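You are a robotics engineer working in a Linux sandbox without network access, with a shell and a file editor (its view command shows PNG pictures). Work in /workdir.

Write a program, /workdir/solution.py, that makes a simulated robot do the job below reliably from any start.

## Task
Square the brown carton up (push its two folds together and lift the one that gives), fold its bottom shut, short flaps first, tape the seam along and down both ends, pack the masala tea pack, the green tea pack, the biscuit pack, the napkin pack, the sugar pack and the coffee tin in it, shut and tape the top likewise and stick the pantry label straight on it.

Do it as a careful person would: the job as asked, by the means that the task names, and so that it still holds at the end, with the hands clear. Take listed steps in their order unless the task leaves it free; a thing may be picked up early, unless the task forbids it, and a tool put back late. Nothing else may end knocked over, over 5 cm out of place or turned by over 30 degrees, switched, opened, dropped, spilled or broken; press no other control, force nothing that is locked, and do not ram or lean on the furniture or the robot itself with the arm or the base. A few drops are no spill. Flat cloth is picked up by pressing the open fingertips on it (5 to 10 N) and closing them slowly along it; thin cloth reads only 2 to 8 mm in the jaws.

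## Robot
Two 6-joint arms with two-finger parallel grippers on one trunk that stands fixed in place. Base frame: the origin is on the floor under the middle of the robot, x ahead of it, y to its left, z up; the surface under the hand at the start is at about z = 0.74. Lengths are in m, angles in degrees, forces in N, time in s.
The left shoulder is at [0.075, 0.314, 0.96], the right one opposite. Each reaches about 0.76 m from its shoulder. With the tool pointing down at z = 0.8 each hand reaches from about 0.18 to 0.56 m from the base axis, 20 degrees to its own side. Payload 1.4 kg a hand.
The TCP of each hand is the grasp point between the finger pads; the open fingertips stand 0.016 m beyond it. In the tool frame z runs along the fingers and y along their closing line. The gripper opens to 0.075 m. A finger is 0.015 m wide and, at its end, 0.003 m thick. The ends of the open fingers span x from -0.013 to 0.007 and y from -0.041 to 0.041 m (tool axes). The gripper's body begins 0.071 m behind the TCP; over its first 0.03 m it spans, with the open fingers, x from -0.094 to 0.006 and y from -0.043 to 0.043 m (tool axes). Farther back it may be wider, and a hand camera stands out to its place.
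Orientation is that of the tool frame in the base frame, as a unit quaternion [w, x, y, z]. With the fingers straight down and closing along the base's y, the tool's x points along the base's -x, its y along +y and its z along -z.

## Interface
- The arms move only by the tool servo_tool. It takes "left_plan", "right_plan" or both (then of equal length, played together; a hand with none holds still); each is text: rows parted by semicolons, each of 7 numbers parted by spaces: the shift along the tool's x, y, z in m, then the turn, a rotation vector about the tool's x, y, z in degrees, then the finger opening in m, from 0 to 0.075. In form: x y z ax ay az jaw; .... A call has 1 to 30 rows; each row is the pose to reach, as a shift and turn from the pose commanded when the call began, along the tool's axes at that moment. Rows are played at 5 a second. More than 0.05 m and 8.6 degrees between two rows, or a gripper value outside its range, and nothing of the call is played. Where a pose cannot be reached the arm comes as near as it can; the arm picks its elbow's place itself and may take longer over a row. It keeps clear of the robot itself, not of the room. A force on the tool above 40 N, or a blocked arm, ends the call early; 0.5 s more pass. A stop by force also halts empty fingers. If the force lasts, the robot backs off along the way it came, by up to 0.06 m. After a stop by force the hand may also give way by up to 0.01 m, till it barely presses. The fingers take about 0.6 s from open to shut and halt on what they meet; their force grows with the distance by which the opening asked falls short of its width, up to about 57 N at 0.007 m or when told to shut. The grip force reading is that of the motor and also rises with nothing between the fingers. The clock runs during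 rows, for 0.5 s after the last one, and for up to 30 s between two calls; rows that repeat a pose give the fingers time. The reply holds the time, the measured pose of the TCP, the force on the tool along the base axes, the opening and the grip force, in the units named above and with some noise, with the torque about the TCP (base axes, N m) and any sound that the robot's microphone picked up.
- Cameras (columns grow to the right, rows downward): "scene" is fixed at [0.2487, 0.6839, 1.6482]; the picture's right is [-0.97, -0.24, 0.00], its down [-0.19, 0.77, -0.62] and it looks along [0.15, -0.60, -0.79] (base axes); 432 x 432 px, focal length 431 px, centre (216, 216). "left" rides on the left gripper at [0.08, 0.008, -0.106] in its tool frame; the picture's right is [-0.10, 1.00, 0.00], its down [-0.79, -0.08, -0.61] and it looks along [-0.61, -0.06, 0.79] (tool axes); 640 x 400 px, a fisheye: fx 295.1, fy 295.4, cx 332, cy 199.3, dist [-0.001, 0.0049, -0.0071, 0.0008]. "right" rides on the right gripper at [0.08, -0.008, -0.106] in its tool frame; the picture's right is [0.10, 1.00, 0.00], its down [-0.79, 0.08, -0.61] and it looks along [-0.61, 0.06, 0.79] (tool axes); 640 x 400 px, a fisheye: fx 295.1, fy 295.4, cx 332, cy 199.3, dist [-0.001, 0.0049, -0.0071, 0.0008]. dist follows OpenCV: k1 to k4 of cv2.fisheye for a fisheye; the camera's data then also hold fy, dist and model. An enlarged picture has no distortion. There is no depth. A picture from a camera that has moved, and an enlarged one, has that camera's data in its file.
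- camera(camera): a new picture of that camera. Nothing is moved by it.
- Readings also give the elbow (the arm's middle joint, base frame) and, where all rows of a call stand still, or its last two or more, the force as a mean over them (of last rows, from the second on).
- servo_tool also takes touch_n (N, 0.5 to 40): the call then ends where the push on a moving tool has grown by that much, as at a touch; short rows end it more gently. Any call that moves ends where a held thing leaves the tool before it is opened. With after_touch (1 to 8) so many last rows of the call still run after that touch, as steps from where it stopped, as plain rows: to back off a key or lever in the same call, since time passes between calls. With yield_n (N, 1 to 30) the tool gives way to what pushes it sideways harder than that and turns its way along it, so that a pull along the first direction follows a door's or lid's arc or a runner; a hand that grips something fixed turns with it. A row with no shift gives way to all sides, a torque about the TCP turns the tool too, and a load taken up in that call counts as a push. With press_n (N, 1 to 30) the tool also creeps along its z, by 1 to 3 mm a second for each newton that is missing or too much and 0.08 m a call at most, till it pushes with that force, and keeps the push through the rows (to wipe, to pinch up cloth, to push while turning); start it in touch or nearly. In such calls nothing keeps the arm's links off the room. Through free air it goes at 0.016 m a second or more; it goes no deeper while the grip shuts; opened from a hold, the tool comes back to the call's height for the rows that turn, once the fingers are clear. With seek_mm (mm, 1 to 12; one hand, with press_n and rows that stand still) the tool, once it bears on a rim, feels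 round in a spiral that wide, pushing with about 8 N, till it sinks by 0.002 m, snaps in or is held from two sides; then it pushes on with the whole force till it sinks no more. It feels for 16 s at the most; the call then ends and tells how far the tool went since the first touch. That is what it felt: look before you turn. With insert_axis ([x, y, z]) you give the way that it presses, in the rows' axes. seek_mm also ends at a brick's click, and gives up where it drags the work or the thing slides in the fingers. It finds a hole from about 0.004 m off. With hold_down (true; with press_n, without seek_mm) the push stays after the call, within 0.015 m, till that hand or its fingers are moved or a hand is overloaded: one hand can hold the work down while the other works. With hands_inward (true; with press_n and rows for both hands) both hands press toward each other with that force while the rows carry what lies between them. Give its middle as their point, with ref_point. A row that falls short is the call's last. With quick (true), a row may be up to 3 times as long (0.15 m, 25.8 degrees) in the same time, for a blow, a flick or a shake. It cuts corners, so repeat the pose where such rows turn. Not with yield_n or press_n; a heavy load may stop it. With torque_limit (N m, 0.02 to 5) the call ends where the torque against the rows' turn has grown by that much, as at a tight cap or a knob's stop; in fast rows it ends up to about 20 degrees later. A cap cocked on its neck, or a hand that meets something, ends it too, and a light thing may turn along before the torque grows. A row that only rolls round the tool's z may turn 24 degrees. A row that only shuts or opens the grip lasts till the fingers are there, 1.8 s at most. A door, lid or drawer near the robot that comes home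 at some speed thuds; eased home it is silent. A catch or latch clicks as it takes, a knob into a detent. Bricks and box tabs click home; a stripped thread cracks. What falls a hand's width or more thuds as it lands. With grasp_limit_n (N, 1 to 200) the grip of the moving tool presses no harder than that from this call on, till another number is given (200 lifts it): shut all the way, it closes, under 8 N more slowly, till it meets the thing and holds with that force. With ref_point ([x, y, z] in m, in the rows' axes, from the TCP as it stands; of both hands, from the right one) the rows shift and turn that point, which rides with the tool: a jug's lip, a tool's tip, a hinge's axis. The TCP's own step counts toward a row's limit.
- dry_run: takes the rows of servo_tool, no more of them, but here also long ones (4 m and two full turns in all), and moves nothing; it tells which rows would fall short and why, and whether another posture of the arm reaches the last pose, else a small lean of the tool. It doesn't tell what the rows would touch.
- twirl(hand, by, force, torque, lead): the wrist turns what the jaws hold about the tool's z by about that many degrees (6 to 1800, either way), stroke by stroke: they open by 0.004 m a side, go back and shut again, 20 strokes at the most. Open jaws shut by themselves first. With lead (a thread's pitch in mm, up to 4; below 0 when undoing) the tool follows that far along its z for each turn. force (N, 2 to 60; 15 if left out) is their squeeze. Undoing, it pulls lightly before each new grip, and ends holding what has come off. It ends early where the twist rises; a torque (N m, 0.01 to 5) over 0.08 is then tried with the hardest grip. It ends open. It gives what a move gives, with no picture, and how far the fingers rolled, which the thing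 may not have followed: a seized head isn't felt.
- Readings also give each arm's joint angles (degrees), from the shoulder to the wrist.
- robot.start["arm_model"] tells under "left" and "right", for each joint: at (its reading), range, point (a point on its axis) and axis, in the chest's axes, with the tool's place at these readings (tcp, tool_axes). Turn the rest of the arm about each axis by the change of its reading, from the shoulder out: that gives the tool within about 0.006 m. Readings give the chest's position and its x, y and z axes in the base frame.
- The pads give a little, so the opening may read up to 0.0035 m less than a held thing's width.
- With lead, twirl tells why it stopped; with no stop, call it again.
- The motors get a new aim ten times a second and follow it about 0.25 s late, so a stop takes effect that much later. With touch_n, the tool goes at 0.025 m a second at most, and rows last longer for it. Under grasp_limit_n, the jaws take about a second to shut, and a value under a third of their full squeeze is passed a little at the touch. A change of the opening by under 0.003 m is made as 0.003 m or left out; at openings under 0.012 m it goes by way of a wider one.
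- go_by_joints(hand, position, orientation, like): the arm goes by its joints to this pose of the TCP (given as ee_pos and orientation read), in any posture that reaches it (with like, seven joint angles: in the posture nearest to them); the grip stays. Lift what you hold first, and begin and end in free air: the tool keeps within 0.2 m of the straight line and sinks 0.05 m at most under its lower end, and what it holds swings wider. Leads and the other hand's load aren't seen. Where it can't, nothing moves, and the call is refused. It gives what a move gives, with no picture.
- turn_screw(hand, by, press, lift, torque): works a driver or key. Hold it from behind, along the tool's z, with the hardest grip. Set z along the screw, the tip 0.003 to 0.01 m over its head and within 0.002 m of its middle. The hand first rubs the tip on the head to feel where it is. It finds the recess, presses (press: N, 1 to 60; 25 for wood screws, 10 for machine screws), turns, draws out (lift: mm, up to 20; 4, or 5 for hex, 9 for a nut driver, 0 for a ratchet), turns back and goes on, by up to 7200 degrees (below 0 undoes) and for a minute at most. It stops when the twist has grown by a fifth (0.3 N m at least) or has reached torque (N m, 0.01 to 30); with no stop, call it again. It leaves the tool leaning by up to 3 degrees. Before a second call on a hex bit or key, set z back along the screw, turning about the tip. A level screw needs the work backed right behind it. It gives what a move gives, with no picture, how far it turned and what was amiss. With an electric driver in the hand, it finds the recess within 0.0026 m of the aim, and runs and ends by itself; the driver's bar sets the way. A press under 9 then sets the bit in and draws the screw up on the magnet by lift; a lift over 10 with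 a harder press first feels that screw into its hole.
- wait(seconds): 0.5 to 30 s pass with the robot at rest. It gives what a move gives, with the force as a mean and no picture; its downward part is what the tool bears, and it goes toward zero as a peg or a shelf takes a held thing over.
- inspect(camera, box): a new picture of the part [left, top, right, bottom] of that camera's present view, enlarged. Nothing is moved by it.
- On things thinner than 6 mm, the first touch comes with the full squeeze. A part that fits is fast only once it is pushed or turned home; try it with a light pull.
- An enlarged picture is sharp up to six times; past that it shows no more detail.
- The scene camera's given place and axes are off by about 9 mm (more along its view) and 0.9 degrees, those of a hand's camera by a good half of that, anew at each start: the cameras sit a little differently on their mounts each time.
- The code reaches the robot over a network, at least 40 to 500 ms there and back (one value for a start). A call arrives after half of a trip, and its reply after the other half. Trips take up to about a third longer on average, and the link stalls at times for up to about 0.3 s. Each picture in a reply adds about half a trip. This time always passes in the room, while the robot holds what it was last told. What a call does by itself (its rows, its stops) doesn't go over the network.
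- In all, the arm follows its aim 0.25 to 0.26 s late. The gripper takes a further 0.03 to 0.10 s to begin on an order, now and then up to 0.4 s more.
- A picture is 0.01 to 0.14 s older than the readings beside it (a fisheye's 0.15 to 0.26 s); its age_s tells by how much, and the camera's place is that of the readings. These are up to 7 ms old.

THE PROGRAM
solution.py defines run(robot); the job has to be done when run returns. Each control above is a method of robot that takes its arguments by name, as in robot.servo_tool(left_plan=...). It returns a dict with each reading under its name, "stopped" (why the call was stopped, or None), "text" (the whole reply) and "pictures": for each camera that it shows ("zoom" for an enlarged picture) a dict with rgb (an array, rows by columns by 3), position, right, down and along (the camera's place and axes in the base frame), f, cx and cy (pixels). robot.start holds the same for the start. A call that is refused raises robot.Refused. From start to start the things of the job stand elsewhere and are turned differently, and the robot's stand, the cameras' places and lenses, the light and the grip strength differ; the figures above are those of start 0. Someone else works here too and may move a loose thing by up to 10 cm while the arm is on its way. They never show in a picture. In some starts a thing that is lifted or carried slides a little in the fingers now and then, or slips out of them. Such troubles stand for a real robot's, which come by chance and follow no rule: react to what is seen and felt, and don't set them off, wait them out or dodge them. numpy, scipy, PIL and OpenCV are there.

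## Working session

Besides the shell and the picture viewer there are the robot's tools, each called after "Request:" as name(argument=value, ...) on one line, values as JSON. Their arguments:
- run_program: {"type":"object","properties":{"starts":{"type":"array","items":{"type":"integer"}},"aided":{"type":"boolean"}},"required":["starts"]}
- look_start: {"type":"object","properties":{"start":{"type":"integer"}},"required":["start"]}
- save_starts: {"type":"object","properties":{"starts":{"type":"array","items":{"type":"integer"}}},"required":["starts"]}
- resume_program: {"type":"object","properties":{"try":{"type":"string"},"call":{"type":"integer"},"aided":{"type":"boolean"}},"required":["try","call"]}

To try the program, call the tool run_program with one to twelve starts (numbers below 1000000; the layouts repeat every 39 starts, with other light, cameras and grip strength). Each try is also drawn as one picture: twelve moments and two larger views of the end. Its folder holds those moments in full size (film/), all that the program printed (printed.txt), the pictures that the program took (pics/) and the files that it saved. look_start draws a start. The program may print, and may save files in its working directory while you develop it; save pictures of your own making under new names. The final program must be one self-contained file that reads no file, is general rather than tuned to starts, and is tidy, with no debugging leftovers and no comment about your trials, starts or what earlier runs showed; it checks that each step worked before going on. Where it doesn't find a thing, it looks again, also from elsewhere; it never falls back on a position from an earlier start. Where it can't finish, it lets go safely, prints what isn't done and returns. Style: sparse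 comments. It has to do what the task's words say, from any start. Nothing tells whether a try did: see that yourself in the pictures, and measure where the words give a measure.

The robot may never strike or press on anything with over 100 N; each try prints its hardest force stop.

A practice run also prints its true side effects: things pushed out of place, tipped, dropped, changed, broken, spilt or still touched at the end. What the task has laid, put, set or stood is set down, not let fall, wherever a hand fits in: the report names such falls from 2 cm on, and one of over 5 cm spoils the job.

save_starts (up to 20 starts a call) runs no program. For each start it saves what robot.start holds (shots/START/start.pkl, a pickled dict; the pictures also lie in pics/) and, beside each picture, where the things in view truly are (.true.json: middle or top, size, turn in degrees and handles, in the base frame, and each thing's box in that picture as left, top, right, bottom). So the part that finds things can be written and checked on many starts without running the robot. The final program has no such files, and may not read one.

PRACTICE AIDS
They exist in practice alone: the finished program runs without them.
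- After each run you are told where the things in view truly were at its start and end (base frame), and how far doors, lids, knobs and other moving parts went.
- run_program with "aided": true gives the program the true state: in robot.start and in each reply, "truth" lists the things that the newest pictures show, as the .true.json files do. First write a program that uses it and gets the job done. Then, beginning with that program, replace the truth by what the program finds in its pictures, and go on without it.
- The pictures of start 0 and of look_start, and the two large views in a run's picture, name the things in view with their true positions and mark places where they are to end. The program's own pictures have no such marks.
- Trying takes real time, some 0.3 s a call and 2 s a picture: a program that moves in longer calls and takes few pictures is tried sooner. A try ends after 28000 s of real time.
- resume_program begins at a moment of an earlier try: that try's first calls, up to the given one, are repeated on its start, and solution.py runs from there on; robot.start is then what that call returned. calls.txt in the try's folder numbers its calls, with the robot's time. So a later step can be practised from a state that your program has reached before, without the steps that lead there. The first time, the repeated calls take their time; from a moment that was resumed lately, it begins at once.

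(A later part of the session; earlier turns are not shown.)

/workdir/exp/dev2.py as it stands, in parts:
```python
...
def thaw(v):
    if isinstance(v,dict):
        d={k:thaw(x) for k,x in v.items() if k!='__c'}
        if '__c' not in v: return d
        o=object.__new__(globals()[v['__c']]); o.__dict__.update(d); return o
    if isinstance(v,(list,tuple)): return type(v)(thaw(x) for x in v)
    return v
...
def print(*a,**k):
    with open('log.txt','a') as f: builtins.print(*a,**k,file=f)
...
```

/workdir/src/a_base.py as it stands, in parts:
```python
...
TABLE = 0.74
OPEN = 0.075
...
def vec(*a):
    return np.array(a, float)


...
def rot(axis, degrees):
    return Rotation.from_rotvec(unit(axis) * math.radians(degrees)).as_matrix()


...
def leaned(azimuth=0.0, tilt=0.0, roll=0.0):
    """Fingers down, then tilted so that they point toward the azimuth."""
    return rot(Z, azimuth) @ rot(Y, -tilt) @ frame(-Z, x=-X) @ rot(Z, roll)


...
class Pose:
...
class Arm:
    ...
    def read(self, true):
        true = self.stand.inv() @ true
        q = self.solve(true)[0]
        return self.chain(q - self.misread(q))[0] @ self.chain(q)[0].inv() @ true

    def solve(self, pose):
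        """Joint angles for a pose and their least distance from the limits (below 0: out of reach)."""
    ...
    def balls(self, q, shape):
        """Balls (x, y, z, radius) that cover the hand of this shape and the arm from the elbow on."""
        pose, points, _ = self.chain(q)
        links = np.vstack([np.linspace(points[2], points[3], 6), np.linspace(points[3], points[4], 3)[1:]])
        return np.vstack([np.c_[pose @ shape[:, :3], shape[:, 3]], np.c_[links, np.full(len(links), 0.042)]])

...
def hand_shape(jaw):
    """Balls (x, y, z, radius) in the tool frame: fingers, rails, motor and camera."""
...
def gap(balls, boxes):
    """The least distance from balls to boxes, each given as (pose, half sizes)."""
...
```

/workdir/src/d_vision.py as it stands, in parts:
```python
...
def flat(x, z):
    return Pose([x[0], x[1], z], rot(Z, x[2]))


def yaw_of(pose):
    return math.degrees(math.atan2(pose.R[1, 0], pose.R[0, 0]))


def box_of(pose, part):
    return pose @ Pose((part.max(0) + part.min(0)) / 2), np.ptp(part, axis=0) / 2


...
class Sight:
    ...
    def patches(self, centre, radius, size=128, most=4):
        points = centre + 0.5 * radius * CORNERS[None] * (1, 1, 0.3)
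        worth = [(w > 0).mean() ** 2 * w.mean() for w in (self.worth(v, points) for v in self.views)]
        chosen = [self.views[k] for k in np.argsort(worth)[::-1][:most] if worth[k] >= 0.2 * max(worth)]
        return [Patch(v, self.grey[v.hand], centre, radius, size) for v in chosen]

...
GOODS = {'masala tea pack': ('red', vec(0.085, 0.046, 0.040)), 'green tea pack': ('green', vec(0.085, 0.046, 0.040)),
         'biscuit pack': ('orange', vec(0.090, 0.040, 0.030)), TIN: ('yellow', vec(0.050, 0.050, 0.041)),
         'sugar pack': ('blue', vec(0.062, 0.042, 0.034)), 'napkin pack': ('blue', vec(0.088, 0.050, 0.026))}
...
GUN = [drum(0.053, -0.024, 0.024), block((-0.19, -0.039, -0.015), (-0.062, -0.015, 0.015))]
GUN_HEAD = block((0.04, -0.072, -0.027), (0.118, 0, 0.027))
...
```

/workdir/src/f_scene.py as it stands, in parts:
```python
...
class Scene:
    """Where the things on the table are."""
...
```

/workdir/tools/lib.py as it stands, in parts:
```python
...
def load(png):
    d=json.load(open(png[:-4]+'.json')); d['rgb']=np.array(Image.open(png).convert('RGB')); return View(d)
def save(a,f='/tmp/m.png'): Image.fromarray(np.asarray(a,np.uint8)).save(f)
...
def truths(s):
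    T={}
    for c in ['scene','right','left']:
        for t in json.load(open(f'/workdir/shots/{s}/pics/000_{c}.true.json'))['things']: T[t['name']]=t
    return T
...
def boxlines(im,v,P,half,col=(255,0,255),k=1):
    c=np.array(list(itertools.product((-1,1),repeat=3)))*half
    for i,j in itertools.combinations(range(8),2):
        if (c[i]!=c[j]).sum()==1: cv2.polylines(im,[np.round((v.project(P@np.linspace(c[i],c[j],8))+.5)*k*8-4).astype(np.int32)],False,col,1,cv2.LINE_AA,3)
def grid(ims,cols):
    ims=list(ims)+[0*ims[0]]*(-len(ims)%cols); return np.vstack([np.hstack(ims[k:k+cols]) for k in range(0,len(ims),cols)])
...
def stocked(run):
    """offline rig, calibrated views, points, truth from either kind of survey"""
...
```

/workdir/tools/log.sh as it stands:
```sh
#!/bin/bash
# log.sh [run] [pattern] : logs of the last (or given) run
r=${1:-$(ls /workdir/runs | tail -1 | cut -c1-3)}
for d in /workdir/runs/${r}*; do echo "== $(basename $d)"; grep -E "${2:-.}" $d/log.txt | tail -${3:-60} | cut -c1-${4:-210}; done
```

```bash
cd /workdir && cat src/h_square.py && grep -n "def find_good" -B40 -A40 src/d_vision.py | sed -n 1,130p; cat tools/lib.py; ls runs/094_start10 runs/094_start10/pics | head -60
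```

```text
def plan_stations(scene):
    """Where the flat carton is squared up, where the carton is worked on and where it is packed."""
    solid = scene.boxes('carton', *GOODS)
    edge = np.array([(x, y, 0.01, 0) for x in np.linspace(-0.135, 0.135, 10) for y in np.linspace(-0.297, 0.127, 15)])
    poke = np.array([(x, -0.325, z, 0.015) for x in (-0.05, 0, 0.05, 0.09) for z in (0.02, 0.06)])

    def room(pose, balls):
        return gap(np.c_[pose @ balls[:, :3], balls[:, 3]], solid)

    least = min(room(scene.sheet, edge) - 0.002, 0.008)
    options = [flat((x, y, yaw), TABLE) for x in np.arange(0.34, 0.43, 0.01) for y in np.arange(-0.06, 0.07, 0.01) for yaw in (0, -8, 8)]
    options.sort(key=lambda p: abs(p.p[0] - max(0.36, scene.low[0] + 0.07)) + 0.5 * p.p[1] + abs(yaw_of(p)) / 300)
    for pose in options:
        if room(pose, edge) > 0.012 and room(pose, poke) > 0.012 and all(room(scene.sheet.toward(pose, t), edge) > least for t in (0.1, 0.25, 0.5, 0.75)):
            x = max(0.35, scene.low[0] + 0.1)
            return pose, flat((x, -0.03, 0), TABLE), flat((x - 0.02, 0, 0), TABLE)
    raise Failed('there is no room for the flat carton')


def slide_sheet(rig, scene, goal):
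    """Both hands press their fingertips on the flat carton and slide it."""
    for _ in range(4):
        start = see_sheet(rig, scene)
        if np.linalg.norm(start.p - goal.p) < 0.014 and angle(start.R, goal.R) < 4:
            return
        paths = {}
        for hand, y in (('left', 0.07), ('right', -0.2)):
            spot = vec(np.clip(0.38 - (start.p[0] + goal.p[0]) / 2, -0.09, 0.09), y, SHEET_TOP)
            points = [start.toward(goal, t) @ spot for t in np.linspace(0, 1, 6)]
            R = fingertip_on(rig, hand, points, scene.boxes('carton'))
            if R is None:
                raise Failed('the flat carton is out of reach')
            above = against(points[0] + 0.014 * Z, Z, R)
            rig.travel(hand, above.shifted(0.02 * Z), scene.boxes(), jaw=0.0)
            rig.move(**{hand: above}, speed=0.08)
            rig.touch(hand, -Z, 0.04)
            paths[hand] = [rig.pose(hand).shifted(p - points[0]) for p in points]
        rig.move(**{h: pressed_along(rig, h, paths[h], 5, 1.8) for h in HANDS}, speed=0.06)
        rig.move(**{h: [rig.pose(h), rig.pose(h).shifted(0.05 * Z)] for h in HANDS}, speed=0.08)
        scene.sheet = goal
    raise Failed('the flat carton could not be brought into place')


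def lying_on(sheet, skew):
    return Carton(sheet @ Pose(vec(-HIGH / 2, 0, (WIDE + CARD) / 2), LYING)).skewed(skew)


def fold_open(rig, scene, sheet, start, height, hold):
    """One fingertip backs the left fold. The other hand pushes the right fold up and over, till the creases have set."""
    poke, pivot, floor = vec(-0.003, -OPEN / 2, 0.016), -LONG / 2, 0.0

    def backing(y, z, tilt=-35):
        return against(sheet @ vec(0, y, z), Z, sheet.R @ rot(X, tilt) @ leaned())

    def poking(y, z, tilt=18, push=0.0, press=0.0):
        R, p = sheet.R @ rot(X, tilt) @ leaned(), sheet @ vec(0, y, z)
        return rig.arm['right'].braced(Pose(p - R @ poke, R), [(p, -push * sheet.R[:, 1]), (p + OPEN * R[:, 1], press * Z)])

    def tip():
        return sheet.inv() @ (rig.pose('right') @ poke)

    def swung(a, firm=1.0, away=0.0):
        """The fingers astride the fold, with the wall raised by this angle."""
        depth, tilt = np.interp(a, (10, 45), (-0.004, 0.015)), np.interp(a, (12, 45), (18, 12))
        push = np.interp(a, (20, 30, 45, 65, 100, 104, 135), (15, 13, 8, 4.5, 4, 2, 1))
        press = np.interp(a, (12, 30, 85, 100, 104, 135), (0, 1, 3, 6, 8, 5))
        y = pivot - WIDE * cosd(a) + depth * min(0.2, cosd(a) / sind(a)) - CARD / 2 * (a > 45)
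        return poking(y - away, floor + CARD + WIDE * sind(a) - depth + away, tilt, firm * push, firm * press)

    rig.travel('left', backing(0.141, 0.04), scene.boxes(), jaw=0.0)
    rig.travel('right', swung(start, 0, 0.03) if start > 15 else poking(-0.318, 0.045), scene.boxes(), jaw=OPEN)
    rig.move(left=backing(0.141, 0.012), speed=0.06)
    rig.move(left=backing(0.141, -0.009), speed=0.04)
    if start <= 15:
        rig.move(right=poking(-0.318, 0.014), speed=0.06)
        rig.touch('right', -Z, 0.04)
        floor = tip()[2] - 0.0008
        rig.move(right=poking(-0.318, floor + height + 0.002), speed=0.03)
        sag = floor + height - tip()[2]
        rig.move(right=poking(-0.258, floor + height + 0.002 + sag), speed=0.04)
        pivot = tip()[1] + WIDE - 0.003
        rig.move(right=poking(tip()[1], floor + height + 0.006, 18, 9), speed=0.06); rp(rig,'poked')
    else:
        rig.move(right=swung(start, 0), speed=0.06)
    rig.move(right=[swung(a) for a in (12, 20, 30, 45, 55) if a > start] or swung(start), speed=0.06); rp(rig,f'55 {tip()} {pivot:.3f}')
    if tip()[1] > pivot - WIDE * cosd(42):
        rig.move(right=[swung(a) for a in (65, 85, 100, 104) if a > start], speed=0.08); rp(rig,104)
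        rig.move(left=[backing(0.19, 0.03, -40), backing(0.25, 0.1, -45), backing(0.30, 0.2, -45)])
        rig.move(right=[swung(a) for a in (120, 134)], speed=0.08); rp(rig,135)
        rig.wait(hold); rp(rig,'held')
        rig.move(right=[swung(a, 0.15) for a in (132, 120, 105, 92)] + [swung(85, 0), swung(85, 0, 0.04)], speed=0.08)
        return 0.0
    rig.move(right=[swung(30, 0.2), swung(12, 0), swung(12, 0, 0.03)], speed=0.08)
    rig.move(left=backing(0.15, 0.05))
    return -85.0


def square_up(rig, scene):
    sheet, start = see_sheet(rig, scene), 0
    for height, hold in ((0.010, 30), (0.008, 30), (0.012, 30), (0.009, 30), (0.011, 30)):
        scene.carton, scene.sheet = lying_on(sheet, fold_open(rig, scene, sheet, start, height, hold)), None
        carton = see_carton(rig, scene, skews=(0, -15, -35, -55, -70, -85))
        if carton.skew > -4:
            return
        start, sheet = 90 + carton.skew, flat((*carton.skewed(0).middle()[:2], carton.yaw()), TABLE)
    raise Failed('the carton could not be squared up')


def make_room(rig, scene):
    """Clears the middle of the table and brings the flat carton there."""
    square, scene.bench, scene.stowage = plan_stations(scene)
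    zones = [box_of(square, block((-0.145, -0.36, 0), (0.145, 0.14, 0))), box_of(square, block((-0.05, 0, 0), (0.07, 0.175, 0))),
             (flat((0.4, scene.bench.p[1], 0), TABLE), vec(0.12, 0.15, 0)), (scene.stowage, vec(0.1, 0.175, 0))]
    zones += [(scene.bench @ flat((0, 0, yaw), 0), vec(0.07, 0.16, 0)) for yaw in (0, 45, 90, 135)]
    later = [(scene.stowage.shifted(0.093 * Z), vec(0.09, 0.13, 0.093))]
    sweep = [box_of(scene.sheet.toward(square, t), SHEET[0] * (1.06, 1.03, 1) + 0.004 * Y) for t in (0.1, 0.4, 0.7, 1)]
    clear(rig, scene, zones + sweep, later, urgent=sweep)
    slide_sheet(rig, scene, square)
    clear(rig, scene, zones, later)
139-    plan = cv2.GaussianBlur(plan, (0, 0), width / 0.005)
140-    found = []
141-    for _ in range(count):
142-        at = TABLETOP.reshape(-1, 3)[plan.argmax()]
143-        if found and plan.max() < 0.3 * found[0][1]:
144-            break
145-        found.append((at[:2], plan.max()))
146-        plan = plan * (np.linalg.norm(TABLETOP - at, axis=2) > 3 * width)
147-    return [at for at, _ in found]
148-
149-
150-def outside(boxes, margin=0.0):
151-    """The cells of the table's map that lie under none of these boxes."""
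152-    taken = np.zeros(TABLETOP.shape[:2], np.uint8)
153-    for pose, half in boxes:
154-        cells = (pose @ (CORNERS * (half + margin)) - TABLETOP[0, 0])[:, 1::-1] / 0.005
155-        cv2.fillConvexPoly(taken, cv2.convexHull(np.round(cells * 8).astype(np.int32)), 1, shift=3)
156-    return taken == 0
157-
158-
159-def search(sight, evidence, shape, places, yaws, z, radius, size=128, step=0.01):
160-    """The best fit of a shape that rests on the table, from any of these places and turns."""
161-    fits = [Fit(sight.patches(vec(*at[:2], z), radius, size), evidence, lambda x: [flat(x, z) @ part for part in shape],
162-                [vec(*at[:2], yaw) for yaw in yaws], (step, step, 10)) for at in places]
163-    best = max(fits, key=lambda f: f.quality)
164-    return flat(best.x, z), best.quality
165-
166-
167-TIN = 'coffee tin'
168-GOODS = {'masala tea pack': ('red', vec(0.085, 0.046, 0.040)), 'green tea pack': ('green', vec(0.085, 0.046, 0.040)),
169-         'biscuit pack': ('orange', vec(0.090, 0.040, 0.030)), TIN: ('yellow', vec(0.050, 0.050, 0.041)),
170-         'sugar pack': ('blue', vec(0.062, 0.042, 0.034)), 'napkin pack': ('blue', vec(0.088, 0.050, 0.026))}
171-GUN_HEIGHT, LABEL_HEIGHT = TABLE + 0.029, 0.815
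172-GUN = [drum(0.053, -0.024, 0.024), block((-0.19, -0.039, -0.015), (-0.062, -0.015, 0.015))]
173-GUN_HEAD = block((0.04, -0.072, -0.027), (0.118, 0, 0.027))
174-SHEET_TOP = 0.011
175-SHEET = [block((-0.1355, -0.2965, 0), (0.1355, 0.1265, SHEET_TOP))]
176-LABEL, FEEDER = block((-0.057, -0.038, 0), (0.057, 0.038, 0)), block((-0.034, -0.059, -0.075), (0.086, 0.059, 0))
177-
178-
179:def find_good(sight, name, taken=(), near=None):
180-    """A good on the table or, if its last pose is given, near that and at that height."""
181-    colour, size = GOODS[name]
182-    pale = name not in (TIN, 'biscuit pack')
183-    z = TABLE + size[2] / 2 if near is None else near.p[2]
184-
185-    def evidence(p):
186-        return np.maximum(p.like(colour), pale * p.white) - p.table - p.like('card') * (0.3 if colour == 'red' else 1)
187-
188-    shape = [drum(size[0] / 2, -size[2] / 2, size[2] / 2) if name == TIN else CORNERS * size / 2]
189-    if near is not None:
190-        pose, quality = search(sight, evidence, shape, [near.p], yaw_of(near) + vec(-30, -15, 0, 15, 30), z, 0.08, 128, 0.006)
191-        if quality > 0.65:
192-            return pose, quality
193-    plan = sight.plan(round(z, 2) + 0.01, lambda p: p.like(colour)) * outside(taken, 0.008)
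194-    if name == 'napkin pack':
195-        plan = sight.plan(round(z, 2) + 0.01, lambda p: p.white) * np.minimum(cv2.GaussianBlur(plan, (0, 0), 4), 0.05) * outside(taken, 0.015)
196-    plan = plan * (1 if near is None else np.linalg.norm(TABLETOP[..., :2] - near.p[:2], axis=2) < 0.15)
197-    return search(sight, evidence, shape, peaks(plan, 0.015), range(0, 180, 20), z, 0.085, 96, 0.008)
198-
199-
200-def gun_colours(p):
201-    return p.like('red', 'orange') - p.table - p.like('card')
202-
203-
204-def find_gun(sight, taken=(), near=None):
205-    if near is not None:
206-        return search(sight, gun_colours, GUN, [near.p], yaw_of(near) + vec(-20, -10, 0, 10, 20), GUN_HEIGHT, 0.2, 256, 0.008)
207-    ring = cv2.GaussianBlur(sight.plan(TABLE + 0.05, lambda p: p.like('orange')), (0, 0), 7)
208-    plan = sight.plan(TABLE + 0.05, lambda p: p.like('red')) * ring * outside(taken) * (TABLETOP[..., 1] < -0.1)
209-    return search(sight, gun_colours, GUN, peaks(plan, 0.025, 2), range(0, 360, 10), GUN_HEIGHT, 0.22, 192)
210-
211-
212-def find_sheet(sight, near=None):
213-    centre = peaks(sight.plan(TABLE + 0.005, lambda p: p.like('card')), 0.08, 1)[0] if near is None else near @ (-0.085 * Y)
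214-    yaws = range(-80, 91, 10) if near is None else yaw_of(near) + vec(-20, -10, 0, 10, 20)
215-    pose, quality = search(sight, lambda p: 2 * p.like('card') - 1 + p.dark, [SHEET[0] + 0.085 * Y], [centre], yaws, TABLE, 0.3, 256)
216-    return pose @ Pose(0.085 * Y), quality
217-
218-
219-def find_label(sight, near=None):
import glob,json,sys,pickle,os
from PIL import Image
src=''.join(open(f).read() for f in sorted(glob.glob('/workdir/src/*.py')))+open('/workdir/exp/dev.py').read()+open('/workdir/exp/dev2.py').read()
exec(compile(src,'lib','exec'))
def load(png):
    d=json.load(open(png[:-4]+'.json')); d['rgb']=np.array(Image.open(png).convert('RGB')); return View(d)
def save(a,f='/tmp/m.png'): Image.fromarray(np.asarray(a,np.uint8)).save(f)
def lastrun(): return sorted(glob.glob('/workdir/runs/*'))[-1]
def truths(s):
    T={}
    for c in ['scene','right','left']:
        for t in json.load(open(f'/workdir/shots/{s}/pics/000_{c}.true.json'))['things']: T[t['name']]=t
    return T
def start(s): return pickle.load(open(f'/workdir/shots/{s}/start.pkl','rb'))
S0=start(0)
ARM={h:Arm(S0['arm_model'][h],np.array(S0['chest position'])) for h in HANDS}
ITEMS=['masala tea pack','green tea pack','biscuit pack','napkin pack','sugar pack','coffee tin']
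def carton0(s):
    T=truths(s)
    if 'brown carton' in T: c=T['brown carton']; return Pose([*c['centre'][:2],TABLE],rot(Z,c['yaw']+90))
    for n,off in (('left wall',(0,.04)),('back wall',(0,-.17))):
        t=T.get('brown carton '+n)
        if t:
            R=rot(Z,math.degrees(math.atan2(-t['axis'][1],-t['axis'][0]))); return Pose(vec(*t['centre'][:2],TABLE)-R@vec(*off,0),R)
def surveyed(run):
    """offline rig, calibrated views, seen points, truth"""
    S,pics,T=pickle.load(open(f'/workdir/runs/{run}/survey.pkl','rb'))
    class Rb: start=S
    g=_Rig(Rb); views=[]
    for h,p,jaw in pics[:14]:
        v=View(p); v.hand,v.jaw,v.read=h,jaw,v.pose@g.given[h].inv(); views.append(g.place(v))
    f=f'/workdir/runs/{run}/calib.pkl'
    if os.path.exists(f):
        z,m,pts=pickle.load(open(f,'rb'))
        for h in HANDS: g.arm[h].zero=z[h]; g.mount[h]=Pose(*m[h])
        for v in views: g.place(v)
    else:
        pts=calibrate(g,views); pickle.dump(({h:g.arm[h].zero for h in HANDS},{h:(g.mount[h].p,g.mount[h].R) for h in HANDS},pts),open(f,'wb'))
    return g,views,pts,T
def boxlines(im,v,P,half,col=(255,0,255),k=1):
    c=np.array(list(itertools.product((-1,1),repeat=3)))*half
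    for i,j in itertools.combinations(range(8),2):
        if (c[i]!=c[j]).sum()==1: cv2.polylines(im,[np.round((v.project(P@np.linspace(c[i],c[j],8))+.5)*k*8-4).astype(np.int32)],False,col,1,cv2.LINE_AA,3)
def grid(ims,cols):
    ims=list(ims)+[0*ims[0]]*(-len(ims)%cols); return np.vstack([np.hstack(ims[k:k+cols]) for k in range(0,len(ims),cols)])
import builtins; print=builtins.print
np.set_printoptions(suppress=True,linewidth=200,precision=3)
BaseRig=_Rig
def stocked(run):
    """offline rig, calibrated views, points, truth from either kind of survey"""
    f=f'/workdir/runs/{run}/stocked.pkl'
    if os.path.exists(f): return thaw(pickle.load(open(f,'rb')))
    if os.path.exists(f'/workdir/runs/{run}/stock.pkl'):
        g,views,touches,T=thaw(pickle.load(open(f'/workdir/runs/{run}/stock.pkl','rb'))); pts=calibrate(g,views,touches)
    else:
        g,views,pts,T=surveyed(run); g.grey={h:table_colour([v for v in views if v.hand==h]) for h in HANDS}
    pickle.dump(freeze((g,views,pts,T)),open(f,'wb')); return g,views,pts,T
runs/094_start10:
calls.txt
film
film.png
log.txt
mark_stock.pkl
marks.txt
pics
printed.txt
solution.py
stock.pkl
trace.txt

runs/094_start10/pics:
000_left.json
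000_left.png
000_right.json
000_right.png
000_scene.json
000_scene.png
005_left.json
005_left.png
008_left.json
008_left.png
010_left.json
010_left.png
013_left.json
013_left.png
015_left.json
015_left.png
018_left.json
018_left.png
020_left.json
020_left.png
023_right.json
023_right.png
025_right.json
025_right.png
027_right.json
027_right.png
030_right.json
030_right.png
032_right.json
032_right.png
035_right.json
035_right.png
037_right.json
037_right.png
043_left.json
043_left.png
045_left.json
045_left.png
047_left.json
047_left.png
050_left.json
050_left.png
052_left.json
052_left.png
055_left.json
055_left.png
```

```bash
cd /workdir && tools/log.sh 094 . 22 | sed -n '/start7/,$p' | cut -c1-200; cat runs/094_start10/printed.txt | head -30
```

```text
== 094_start7
label [-8, 3] -1.4 | gun [-1, -1] -1.1 | sheet [-5, -3] 0.4 | mas [-4, 2] -1.3 | gre [-6, -1] -0.3 | bis [-8, 1] -1.5 | cof [-6, 1] 0.0 | sug [-1, 1] 0.6 | nap [5, -3] -3.7
[stock call 101 t=175 real 99]
t180 c103 see_good mas True err [-5, -2] -1.2 
t190 c108 pick mas left (0, 0.0, 0) True w 0.0452 inhand [-6, 6, 15] believed [-5, 0, 14] 
t203 c113 put mas True [0.28, 0.24, 0.76] err [-6, 3] -1.0 
t213 c117 see_sheet [0.373, -0.105] 17 err [-5, -8] 0.1 
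t244 c138 see_sheet [0.362, -0.068] 3 err [-11, -8] 0.5 
[room call 139 t=246 real 133]
t248 c143 see_sheet [0.36, -0.064] 5 err [-12, -3] 2.7 
  poked l F[-1, 4, 6] w0.0 r F[3, -10, -1] w0.075 M [0.376, -0.134, 0.75] rv [-1, 0, 4] th 3  
  55 [ 0.00681302 -0.21318532  0.13388856] -0.108 l F[-2, 4, 6] w0.0 r F[5, -6, 4] w0.075 M [0.37, -0.101, 0.809] rv [0, 0, 5] th 50  
  104 l F[-1, 3, 6] w0.0 r F[0, 0, 13] w0.0748 M [0.364, -0.029, 0.829] rv [1, 0, 5] th 103 lt=3 
  135 l F[0, 0, -2] w0.0 r F[3, 1, 10] w0.0748 M [0.361, -0.002, 0.803] rv [0, 0, 5] th 135  
  held l F[0, 0, -1] w0.0 r F[0, -1, 10] w0.0748 M [0.361, -0.002, 0.803] rv [0, 0, 5] th 135  
t319 c166 see_carton q0.96 at [0.36, -0.057, 0.828] yaw 5.7 err [-6, 1, 0] 0.1 skew 1.1/3.7 [0, 0, 0, 0]  
[square call 167 t=322 real 172]
  pinched l F[1, 1, 1] w0.0032 M [0.391, -0.055, 0.848] rv [-1, 12, 5] th 93 bb=-14 
  hang l F[-8, 4, -4] w0.0032 M [0.361, -0.03, 0.883] rv [-5, 85, 4] th 90 bb=-3 
  down l F[4, -3, 3] w0.0032 M [0.356, -0.029, 0.876] rv [-4, 90, 4] th 90  
[('stands', 'def stands(g,S): set_on_end(g,S,S.bench)'), ('set_on_end', 'if not see_carton(rig, scene, lying, skews=None if lying.shu'), ('w', 'r=f(*a,**k); s=say(r,*a,**k)')] TypeError('<lambda>() ta
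FAILED room Failed('no room could be made for the carton')
```

```bash
cd /workdir && grep -n "fold_open" runs/094_start18/trace.txt | cut -c1-150 | sed -n '1,16p;58,72p'; echo; grep -n "fold_open" runs/094_start5/trace.txt | cut -c1-150 | sed -n '1,16p'
```

```text
118:148 t236 fold_open>travel l[341,122,795]F[-1,0,0]w42 M [0.359, -0.105, 0.747] rv [0, 0, 2] th 2 
119:149 t240 fold_open>travel r[357,-315,813]F[-3,2,0]w75 M [0.359, -0.105, 0.747] rv [0, 0, 2] th 2 
120:150 t241 square_up>fold_open l[343,120,768]F[0,1,1]w0 M [0.359, -0.105, 0.747] rv [0, 0, 2] th 2 
121:151 t242 square_up>fold_open l[343,119,755]F[-3,4,6]w0 M [0.359, -0.105, 0.747] rv [0, 0, 2] th 2 
122:152 t243 square_up>fold_open r[359,-316,783]F[0,0,1]w75 M [0.359, -0.105, 0.747] rv [0, 0, 2] th 2 
123:153 t244 fold_open>touch r[359,-317,777]F[0,1,1]w75 M [0.359, -0.105, 0.747] rv [0, 0, 2] th 2 
124:154 t245 fold_open>touch r[359,-316,775]F[-1,1,3]w75 M [0.359, -0.105, 0.747] rv [0, 0, 2] th 2 
125:155 t246 fold_open>touch r[359,-315,773]F[-1,2,6]w74 M [0.359, -0.105, 0.747] rv [0, 0, 2] th 2 
126:156 t247 square_up>fold_open r[357,-313,782]F[-2,0,-3]w75 M [0.359, -0.105, 0.747] rv [0, 0, 2] th 2 
127:157 t249 square_up>fold_open r[356,-257,784]F[2,0,-1]w75 M [0.358, -0.103, 0.747] rv [0, 0, 2] th 2 
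128:158 t251 square_up>fold_open r[351,-221,798]F[0,0,-2]w75 M [0.358, -0.103, 0.747] rv [0, 0, 2] th 2 
129:159 t254 square_up>fold_open r[354,-158,899]F[-2,-1,-2]w75 M [0.359, -0.103, 0.747] rv [0, 0, 2] th 2 
130:160 t256 square_up>fold_open r[347,-54,905]F[-3,-2,0]w75 M [0.358, -0.103, 0.747] rv [0, 0, 2] th 2 
131:161 t259 square_up>fold_open l[335,281,951]F[-1,-1,0]w0 M [0.358, -0.103, 0.747] rv [0, 0, 2] th 2 
132:162 t261 square_up>fold_open r[344,12,868]F[-2,-2,1]w75 M [0.358, -0.103, 0.747] rv [0, 0, 2] th 2 
133:164 t295 square_up>fold_open r[350,-138,968]F[2,0,-1]w75 M [0.359, -0.103, 0.747] rv [0, 0, 2] th 2 
181:220 t457 fold_open>touch r[360,-313,770]F[-1,3,9]w74 M [0.358, -0.102, 0.747] rv [0, 0, 2] th 2 
182:221 t458 fold_open>touch r[359,-313,769]F[-2,1,12]w74 M [0.358, -0.102, 0.747] rv [0, 0, 2] th 2 
183:222 t459 square_up>fold_open r[358,-315,777]F[2,0,-3]w75 M [0.358, -0.102, 0.747] rv [0, 0, 2] th 2 
184:223 t461 square_up>fold_open r[358,-276,774]F[3,-6,-1]w75 M [0.358, -0.095, 0.747] rv [0, 0, 3] th 2 
185:224 t462 square_up>fold_open r[355,-276,781]F[0,-8,-1]w75 M [0.357, -0.095, 0.749] rv [0, 0, 3] th 2 
186:225 t465 square_up>fold_open r[355,-212,897]F[0,-7,5]w75 M [0.356, -0.063, 0.809] rv [0, 0, 3] th 50 
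187:226 t468 square_up>fold_open r[349,-73,933]F[2,0,14]w75 M [0.352, 0.007, 0.828] rv [1, 0, 3] th 103 lt=3
188:227 t471 square_up>fold_open l[332,280,952]F[0,-1,-2]w0 M [0.352, 0.014, 0.825] rv [0, 0, 3] th 107 
189:228 t473 square_up>fold_open r[344,-7,876]F[-4,-5,3]w75 M [0.349, 0.046, 0.804] rv [0, 0, 3] th 135 
190:230 t507 square_up>fold_open r[351,-161,961]F[1,1,0]w75 M [0.352, -0.01, 0.829] rv [0, 0, 3] th 92 

127:157 t251 fold_open>travel l[359,98,793]F[4,0,-2]w39 M [0.366, -0.142, 0.747] rv [0, 0, 1] th 2 
128:158 t254 fold_open>travel r[369,-336,813]F[-3,1,0]w75 M [0.366, -0.142, 0.747] rv [0, 0, 1] th 2 
129:159 t255 square_up>fold_open l[361,98,769]F[0,0,2]w0 M [0.366, -0.142, 0.747] rv [0, 0, 1] th 2 
130:160 t256 square_up>fold_open l[361,98,755]F[-2,2,6]w0 M [0.366, -0.142, 0.747] rv [0, 0, 1] th 2 
131:161 t257 square_up>fold_open r[371,-337,783]F[0,0,1]w75 M [0.366, -0.142, 0.747] rv [0, 0, 1] th 2 
132:162 t258 fold_open>touch r[371,-337,777]F[0,-1,2]w75 M [0.366, -0.142, 0.747] rv [0, 0, 1] th 2 
133:163 t259 fold_open>touch r[372,-338,773]F[0,0,2]w75 M [0.366, -0.142, 0.747] rv [0, 0, 1] th 2 
134:164 t260 fold_open>touch r[371,-337,769]F[0,0,2]w75 M [0.366, -0.142, 0.747] rv [0, 0, 1] th 2 
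135:165 t261 fold_open>touch r[372,-338,768]F[0,0,5]w75 M [0.366, -0.142, 0.747] rv [0, 0, 1] th 2 
136:166 t262 fold_open>touch r[372,-338,768]F[-2,-1,9]w75 M [0.366, -0.142, 0.747] rv [0, 0, 1] th 2 
137:167 t263 square_up>fold_open r[368,-337,776]F[0,0,-1]w75 M [0.366, -0.142, 0.747] rv [0, 0, 1] th 2 
138:168 t265 square_up>fold_open r[372,-297,776]F[1,-7,0]w75 M [0.368, -0.124, 0.747] rv [0, 0, 2] th 2 
139:169 t267 square_up>fold_open r[368,-296,783]F[2,-8,-1]w75 M [0.367, -0.123, 0.749] rv [0, 0, 1] th 3 
140:170 t270 square_up>fold_open r[367,-232,895]F[0,-6,4]w75 M [0.367, -0.091, 0.809] rv [0, 0, 1] th 49 
141:171 t272 square_up>fold_open r[364,-92,933]F[-4,-1,14]w74 M [0.365, -0.02, 0.829] rv [1, 0, 1] th 103 lt=4
142:172 t275 square_up>fold_open l[356,258,951]F[-1,-1,-2]w0 M [0.365, -0.017, 0.826] rv [0, 0, 1] th 104 
```

```bash
cd /workdir && sed -n 1,138p src/d_vision.py
```

```text
# Colours are (log red/green, log blue/green) against the table's grey: two ends of a range and its width.
TINTS = {'grey': ((0.03, -0.04), (-0.04, 0.06), 0.07), 'card': ((0.2, -0.27), (0.32, -0.47), 0.08),
         'red': ((0.35, -0.14), (1.3, -0.12), 0.17), 'green': ((-0.2, -0.25), (-0.7, -0.55), 0.11),
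         'orange': ((0.42, -0.58), (0.58, -1.2), 0.09), 'yellow': ((0.18, -0.62), (0.26, -1.4), 0.08),
         'blue': ((-0.16, 0.22), (-0.6, 0.55), 0.1)}
CORNERS = np.array(list(itertools.product((-1, 1), repeat=3)), float)
TABLETOP = np.stack(np.meshgrid(np.arange(0.14, 0.92, 0.005), np.arange(-0.76, 0.56, 0.005), [0.0], indexing='ij'), -1)[:, :, 0]


def table_colour(views):
    """The median colour of the bare table in these pictures."""
    points = TABLETOP[24:100:2, 50:230:2] + TABLE * Z
    colours = np.vstack([v.sample(points)[v.sample(points, v.free.astype(np.uint8)) > 0] for v in views]).astype(float)
    return np.median(colours[np.ptp(colours, axis=1) < 0.3 * colours.max(1)], axis=0)


class Patch(View):
    """Part of a hand's picture, sorted by colour: round a point without distortion, or on given points."""

    def __init__(self, view, grey, centre=None, radius=None, size=128, points=None):
        if points is None:
            d = centre - view.pose.p
            R, spread = frame(d, x=view.pose.R[:, 0]), min(radius / math.sqrt(max(d @ d - radius ** 2, 1e-6)), 2.0)
            super().__init__(dict(rgb=view.rgb, position=view.pose.p, along=R[:, 2], right=R[:, 0], f=size / 2 / spread, cx=size / 2, cy=size / 2))
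            points = view.pose.p + self.rays(np.stack(np.indices((size, size))[::-1], -1))
        self.rgb = view.sample(points, cv2.GaussianBlur(view.rgb, (0, 0), 0.6))
        self.free = view.sample(points, view.free.astype(np.float32)) > 0.99
        logs = np.log((self.rgb + 6.0) / (grey + 6.0))
        self.tint = logs[..., ::2] - logs[..., 1:2]
        self.light = logs[..., 1]
        self.dark = np.clip((-0.75 - logs.max(2)) / 0.2 + 0.5, 0, 1)
        plain = self.free & (self.like('grey') > 0.5) & (self.dark < 0.5)
        self.light = self.light - (np.clip(np.median(self.light[plain]), -0.3, 0.2) if plain.sum() > 200 else 0)
        self.white = np.clip((self.light - 0.13) / 0.14, 0, 1) * (np.linalg.norm(self.tint, axis=2) < 0.3)
        self.table = self.like('grey') * (1 - self.white) * np.clip((self.light + 0.6) / 0.3, 0, 1)

    def like(self, *names):
        """For each pixel, from 0 to 1, whether it has one of these colours."""
        total = 0
        for name in names:
            a, b, width = map(np.array, TINTS[name])
            t = np.clip((self.tint - a) @ (b - a) / ((b - a) @ (b - a)), 0, 1)
            total = np.maximum(total, np.clip(1.5 - np.linalg.norm(self.tint - a - t[..., None] * (b - a), axis=2) / width, 0, 1))
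        return total

    def cover(self, parts):
        mask = np.zeros(self.free.shape, np.uint8)
        for part in parts:
            cv2.fillConvexPoly(mask, cv2.convexHull(np.clip(self.project(part) * 16, -1e5, 1e5).astype(np.int32)), 1, shift=4)
        return mask


def climb(score, x, step, finest=0.05):
    """Pattern search for the highest score."""
    x, step, best, size = np.array(x, float), np.array(step, float), score(x), 1.0
    random = np.random.default_rng(0)
    while size > finest:
        before = best
        for d in np.vstack([np.eye(len(x)), random.normal(size=(len(x), len(x))) * 0.6]) * step * size:
            for sign in (1, -1):
                moved = False
                while (s := score(x + sign * d)) > best:
                    x, best, moved = x + sign * d, s, True
                if moved:
                    break
        size *= 0.5 if best <= before + 1e-4 * abs(before) else 0.9
    return x, best


class Fit:
    """Moves a shape of convex parts till it covers the most evidence (+1 for the thing, -1 against it, 0 unknown)."""

    def __init__(self, patches, evidence, shape, starts, step, prior=None):
        maps = [(evidence(p) * p.free).astype(np.float32) for p in patches]
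        area = sum(p.cover(shape(starts[0])).sum() for p in patches) + 1.0

        def score(x):
            parts = shape(x)
            return sum(np.vdot(p.cover(parts), m) for p, m in zip(patches, maps)) / area - (prior(x) if prior else 0)

        starts = sorted(starts, key=score, reverse=True)[:3]
        rough = max((climb(score, x, step, 0.4) for x in starts), key=lambda r: r[1])[0]
        self.x = climb(score, rough, np.array(step) / 2, 0.07)[0]
        inside = [p.cover(shape(self.x)) for p in patches]
        ring = [cv2.dilate(c, np.ones((9, 9), np.uint8)) - cv2.dilate(c, np.ones((3, 3), np.uint8)) for c in inside]
        mean = lambda masks: sum(np.vdot(c, m) for c, m in zip(masks, maps)) / (sum(np.vdot(c, np.abs(m)) for c, m in zip(masks, maps)) + 30)
        self.inside, self.quality = mean(inside), (mean(inside) - mean(ring)) / 2


def flat(x, z):
    return Pose([x[0], x[1], z], rot(Z, x[2]))


def yaw_of(pose):
    return math.degrees(math.atan2(pose.R[1, 0], pose.R[0, 0]))


def box_of(pose, part):
    return pose @ Pose((part.max(0) + part.min(0)) / 2), np.ptp(part, axis=0) / 2


def drum(radius, low, high, centre=(0, 0)):
    return np.array([(centre[0] + radius * cosd(a), centre[1] + radius * sind(a), z) for a in range(0, 360, 20) for z in (low, high)])


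def block(low, high):
    return (vec(*low) + high) / 2 + CORNERS * (vec(*high) - low) / 2


class Sight:
    """A set of pictures in which things are looked for."""

    def __init__(self, rig, views):
        self.views, self.grey = views, rig.grey
        self.levels = {}

    def worth(self, view, points):
        d = view.pose.p - points
        far = np.linalg.norm(d, axis=-1)
        return view.sample(points, view.free.astype(np.float32)) * np.clip(d[..., 2] / far, 0.05, 1) / np.maximum(far, 0.25)

    def patches(self, centre, radius, size=128, most=4):
        points = centre + 0.5 * radius * CORNERS[None] * (1, 1, 0.3)
        worth = [(w > 0).mean() ** 2 * w.mean() for w in (self.worth(v, points) for v in self.views)]
        chosen = [self.views[k] for k in np.argsort(worth)[::-1][:most] if worth[k] >= 0.2 * max(worth)]
        return [Patch(v, self.grey[v.hand], centre, radius, size) for v in chosen]

    def plan(self, z, measure):
        """A map of the table at this height with the mean, over the pictures, of what the measure gives."""
        if z not in self.levels:
            points = TABLETOP + z * Z
            self.levels[z] = [(Patch(v, self.grey[v.hand], points=points), self.worth(v, points) ** 2) for v in self.views]
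        return sum(measure(p) * w for p, w in self.levels[z]) / (sum(w for _, w in self.levels[z]) + 0.3)


def peaks(plan, width, count=3):
```

```bash
cd /workdir; grep "fold_open" runs/094_start18/trace.txt | cut -c1-110 | sed -n '17,62p' | grep -v " l\["
```

```text
170 t310 fold_open>travel r[357,-316,813]F[-2,0,1]w75 M [0.358, -0.103, 0.747] rv [0, 0, 2] th 2 
173 t313 square_up>fold_open r[360,-318,782]F[0,1,0]w75 M [0.358, -0.103, 0.747] rv [0, 0, 2] th 2 
174 t314 fold_open>touch r[359,-317,778]F[-1,1,1]w75 M [0.358, -0.103, 0.747] rv [0, 0, 2] th 2 
175 t315 fold_open>touch r[360,-317,777]F[0,1,3]w75 M [0.358, -0.103, 0.747] rv [0, 0, 2] th 2 
176 t316 fold_open>touch r[360,-315,776]F[2,0,5]w74 M [0.358, -0.103, 0.747] rv [0, 0, 2] th 2 
177 t317 square_up>fold_open r[357,-315,782]F[0,1,0]w75 M [0.358, -0.103, 0.747] rv [0, 0, 2] th 2 
178 t319 square_up>fold_open r[355,-259,785]F[1,0,1]w75 M [0.358, -0.102, 0.747] rv [0, 0, 2] th 2 
179 t321 square_up>fold_open r[350,-224,798]F[-1,0,-1]w75 M [0.358, -0.102, 0.747] rv [0, 0, 2] th 2 
180 t324 square_up>fold_open r[352,-160,902]F[0,0,-1]w75 M [0.359, -0.102, 0.747] rv [0, 0, 2] th 2 
181 t326 square_up>fold_open r[347,-55,910]F[0,0,0]w75 M [0.358, -0.102, 0.747] rv [0, 0, 2] th 2 
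183 t331 square_up>fold_open r[341,11,871]F[-2,-2,-1]w75 M [0.358, -0.102, 0.747] rv [0, 0, 2] th 2 
185 t366 square_up>fold_open r[351,-141,970]F[1,0,-1]w75 M [0.359, -0.102, 0.747] rv [0, 0, 2] th 2 
191 t379 fold_open>travel r[358,-315,813]F[3,-1,-1]w75 M [0.358, -0.102, 0.747] rv [0, 0, 2] th 2 
194 t383 square_up>fold_open r[363,-317,782]F[-1,-1,1]w75 M [0.358, -0.102, 0.747] rv [0, 0, 2] th 2 
195 t384 fold_open>touch r[361,-316,778]F[1,1,0]w75 M [0.358, -0.102, 0.747] rv [0, 0, 2] th 2 
196 t384 fold_open>touch r[362,-317,777]F[-1,1,4]w75 M [0.358, -0.102, 0.747] rv [0, 0, 2] th 2 
197 t385 fold_open>touch r[362,-314,775]F[0,1,4]w75 M [0.358, -0.102, 0.747] rv [0, 0, 2] th 2 
198 t386 square_up>fold_open r[358,-315,786]F[0,0,-1]w75 M [0.358, -0.102, 0.747] rv [0, 0, 2] th 2 
199 t389 square_up>fold_open r[355,-257,786]F[2,0,0]w75 M [0.358, -0.102, 0.747] rv [0, 0, 2] th 2 
200 t390 square_up>fold_open r[348,-222,801]F[-3,0,-1]w75 M [0.358, -0.102, 0.747] rv [0, 0, 2] th 2 
201 t393 square_up>fold_open r[352,-160,901]F[0,0,0]w75 M [0.359, -0.102, 0.747] rv [0, 0, 2] th 2 
202 t396 square_up>fold_open r[345,-53,908]F[1,0,0]w75 M [0.358, -0.102, 0.747] rv [0, 0, 2] th 2 
204 t400 square_up>fold_open r[342,12,869]F[4,3,0]w75 M [0.358, -0.102, 0.747] rv [0, 0, 2] th 2 
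206 t435 square_up>fold_open r[350,-140,968]F[3,1,0]w75 M [0.359, -0.102, 0.747] rv [0, 0, 2] th 2 
212 t449 fold_open>travel r[359,-318,813]F[-2,0,1]w75 M [0.358, -0.102, 0.747] rv [0, 0, 2] th 2 
215 t453 square_up>fold_open r[360,-319,783]F[0,-1,1]w75 M [0.358, -0.102, 0.747] rv [0, 0, 2] th 2 
216 t454 fold_open>touch r[359,-318,779]F[0,0,2]w75 M [0.358, -0.102, 0.747] rv [0, 0, 2] th 2 
217 t454 fold_open>touch r[360,-318,777]F[-4,1,4]w75 M [0.358, -0.102, 0.747] rv [0, 0, 2] th 2 
218 t455 fold_open>touch r[359,-314,775]F[-1,1,5]w74 M [0.358, -0.102, 0.747] rv [0, 0, 2] th 2 
219 t456 fold_open>touch r[360,-313,770]F[-1,2,6]w74 M [0.358, -0.102, 0.747] rv [0, 0, 2] th 2 
220 t457 fold_open>touch r[360,-313,770]F[-1,3,9]w74 M [0.358, -0.102, 0.747] rv [0, 0, 2] th 2 
221 t458 fold_open>touch r[359,-313,769]F[-2,1,12]w74 M [0.358, -0.102, 0.747] rv [0, 0, 2] th 2 
222 t459 square_up>fold_open r[358,-315,777]F[2,0,-3]w75 M [0.358, -0.102, 0.747] rv [0, 0, 2] th 2 
223 t461 square_up>fold_open r[358,-276,774]F[3,-6,-1]w75 M [0.358, -0.095, 0.747] rv [0, 0, 3] th 2 
224 t462 square_up>fold_open r[355,-276,781]F[0,-8,-1]w75 M [0.357, -0.095, 0.749] rv [0, 0, 3] th 2 
```

```bash
cd /workdir && for d in runs/0[6-9]*; do if grep -q "poked" $d/log.txt 2>/dev/null; then echo "== $d $(grep -c poked $d/log.txt)"; grep "fold_open" $d/trace.txt 2>/dev/null | grep " r\[" | awk '{print $3,$4}' | grep -A3 touch | grep -v '^--' | sed -e 's/fold_open>touch/T/; s/square_up>fold_open//; s/r\[[0-9-]*,//; s/w7[0-9]//' | tr '\n' ' ' | cut -c1-330; echo; fi; done
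```

```text
== runs/077_start1 1

== runs/077_start22 1

== runs/077_start26 1

== runs/077_start9 1

== runs/094_start12 1
T -307,779]F[-1,0,1] T -307,774]F[0,0,1] T -307,769]F[0,1,0] T -307,768]F[-4,1,5] T -307,768]F[-2,1,5]  -306,777]F[0,2,-2]  -265,776]F[1,-5,0]  -264,782]F[0,-8,-1] 

== runs/094_start18 4
T -317,777]F[0,1,1] T -316,775]F[-1,1,3] T -315,773]F[-1,2,6]  -313,782]F[-2,0,-3]  -257,784]F[2,0,-1]  -221,798]F[0,0,-2] T -317,778]F[-1,1,1] T -317,777]F[0,1,3] T -315,776]F[2,0,5]  -315,782]F[0,1,0]  -259,785]F[1,0,1]  -224,798]F[-1,0,-1] T -316,778]F[1,1,0] T -317,777]F[-1,1,4] T -314,775]F[0,1,4]  -315,786]F[0,0,-1]  -257,

== runs/094_start4 1
T -351,776]F[0,0,0] T -351,771]F[1,0,0] T -352,770]F[0,1,5] T -352,770]F[-1,1,6]  -350,776]F[1,0,-1]  -305,779]F[4,-4,-2]  -305,784]F[0,-7,0] 

== runs/094_start5 1
T -337,777]F[0,-1,2] T -338,773]F[0,0,2] T -337,769]F[0,0,2] T -338,768]F[0,0,5] T -338,768]F[-2,-1,9]  -337,776]F[0,0,-1]  -297,776]F[1,-7,0]  -296,783]F[2,-8,-1] 

== runs/094_start7 1
T -350,778]F[0,0,1] T -351,773]F[1,1,1] T -351,769]F[-1,0,3] T -351,768]F[0,0,4] T -351,768]F[0,-1,6]  -350,777]F[0,1,0]  -309,776]F[2,-5,0]  -308,786]F[3,-10,-1] 
```

```bash
cd /workdir && cat > /tmp/t1.py <<'E'
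exec(open('/workdir/tools/lib.py').read())
g,S=thaw(pickle.load(open('/workdir/runs/094_start18/mark_room.pkl','rb'))[2])
sheet=flat((0.351,-0.029,2),TABLE)
poke=vec(-0.003,-OPEN/2,0.016)
R,p=sheet.R@rot(X,18)@leaned(),sheet@vec(0,-0.318,0.0)
P=Pose(p-R@poke,R); print(P)
arm=g.arm['right']; b=arm.balls(arm.solve(P)[0],hand_shape(OPEN))
for n,q in S.goods.items(): print(n,q.p,round(gap(b,[(q,GOODS[n][1]/2)]),3))
for part in GUN+[GUN_HEAD]: print(round(gap(b,[box_of(S.gun,part)]),3))
print(S.gun,yaw_of(S.gun), truths(18)['red tape gun'])
E
python3 /tmp/t1.py; ls runs/094_start18/pics | sed -n '/^14[0-9]/p;/^16[0-9]/p'
```

```text
[0.358, -0.3162, 0.7668] x[-1.0, -0.03, 0.0] z[-0.01, 0.31, -0.95]
masala tea pack [0.25 0.22 0.76] 0.469
green tea pack [0.515 0.359 0.76 ] 0.598
biscuit pack [0.45  0.22  0.755] 0.451
coffee tin [0.402 0.387 0.76 ] 0.626
sugar pack [0.527 0.181 0.757] 0.438
napkin pack [0.35  0.215 0.753] 0.439
0.005
0.072
0.042
146_left.json
146_left.png
147_right.json
147_right.png
168_left.json
168_left.png
169_right.json
169_right.pngTraceback (most recent call last):
  File "/tmp/t1.py", line 10, in <module>
    print(S.gun,yaw_of(S.gun), truths(18)['red tape gun'])
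                               ~~~~~~~~~~^^^^^^^^^^^^^^^^
KeyError: 'red tape gun'
```

```bash
cd /workdir && cat > /tmp/t2.py <<'E'
exec(open('/workdir/tools/lib.py').read())
g,views,pts,T=stocked('094_start10')
print(len(views))
S=Scene(g,views,pts)
for n,P in S.goods.items(): print(n,P.p,round(yaw_of(P)),T[n]['centre'],T[n]['yaw'],truths(10).get(n,{}).get('centre'))
print(S.label,S.fixed[0][0])
c=vec(.64,.16,TABLE+.02)
ps=S.sight.patches(c,.16,256,6)
ims=[]
for p in ps:
    im=p.rgb.copy()
    for n,P in S.goods.items(): boxlines(im,p,P,GOODS[n][1]/2)
    ims.append(im)
save(grid(ims,3))
E
python3 /tmp/t2.py
```

```text
20
masala tea pack [0.329 0.245 0.76 ] 25 [0.333, 0.241, 0.76] -155.0 [0.333, 0.241, 0.76]
green tea pack [0.381 0.372 0.76 ] 159 [0.347, 0.333, 0.76] 159.0 [0.387, 0.368, 0.76]
biscuit pack [0.561 0.266 0.755] 23 [0.561, 0.259, 0.755] -157.0 [0.561, 0.259, 0.755]
coffee tin [0.424 0.26  0.76 ] 17 [0.429, 0.255, 0.76] -93.0 [0.429, 0.255, 0.76]
sugar pack [0.535 0.397 0.757] 144 [0.54, 0.392, 0.757] 139.0 [0.54, 0.392, 0.757]
napkin pack [0.64  0.149 0.753] 19 [0.627, 0.134, 0.753] 24.0 [0.624, 0.136, 0.753]
[0.7099, -0.1768, 0.815] x[0.99, -0.14, 0.0] z[0.0, 0.0, 1.0] [0.8163, 0.1589, 0.8445] x[0.86, 0.04, -0.5] z[0.5, 0.0, 0.86]
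```

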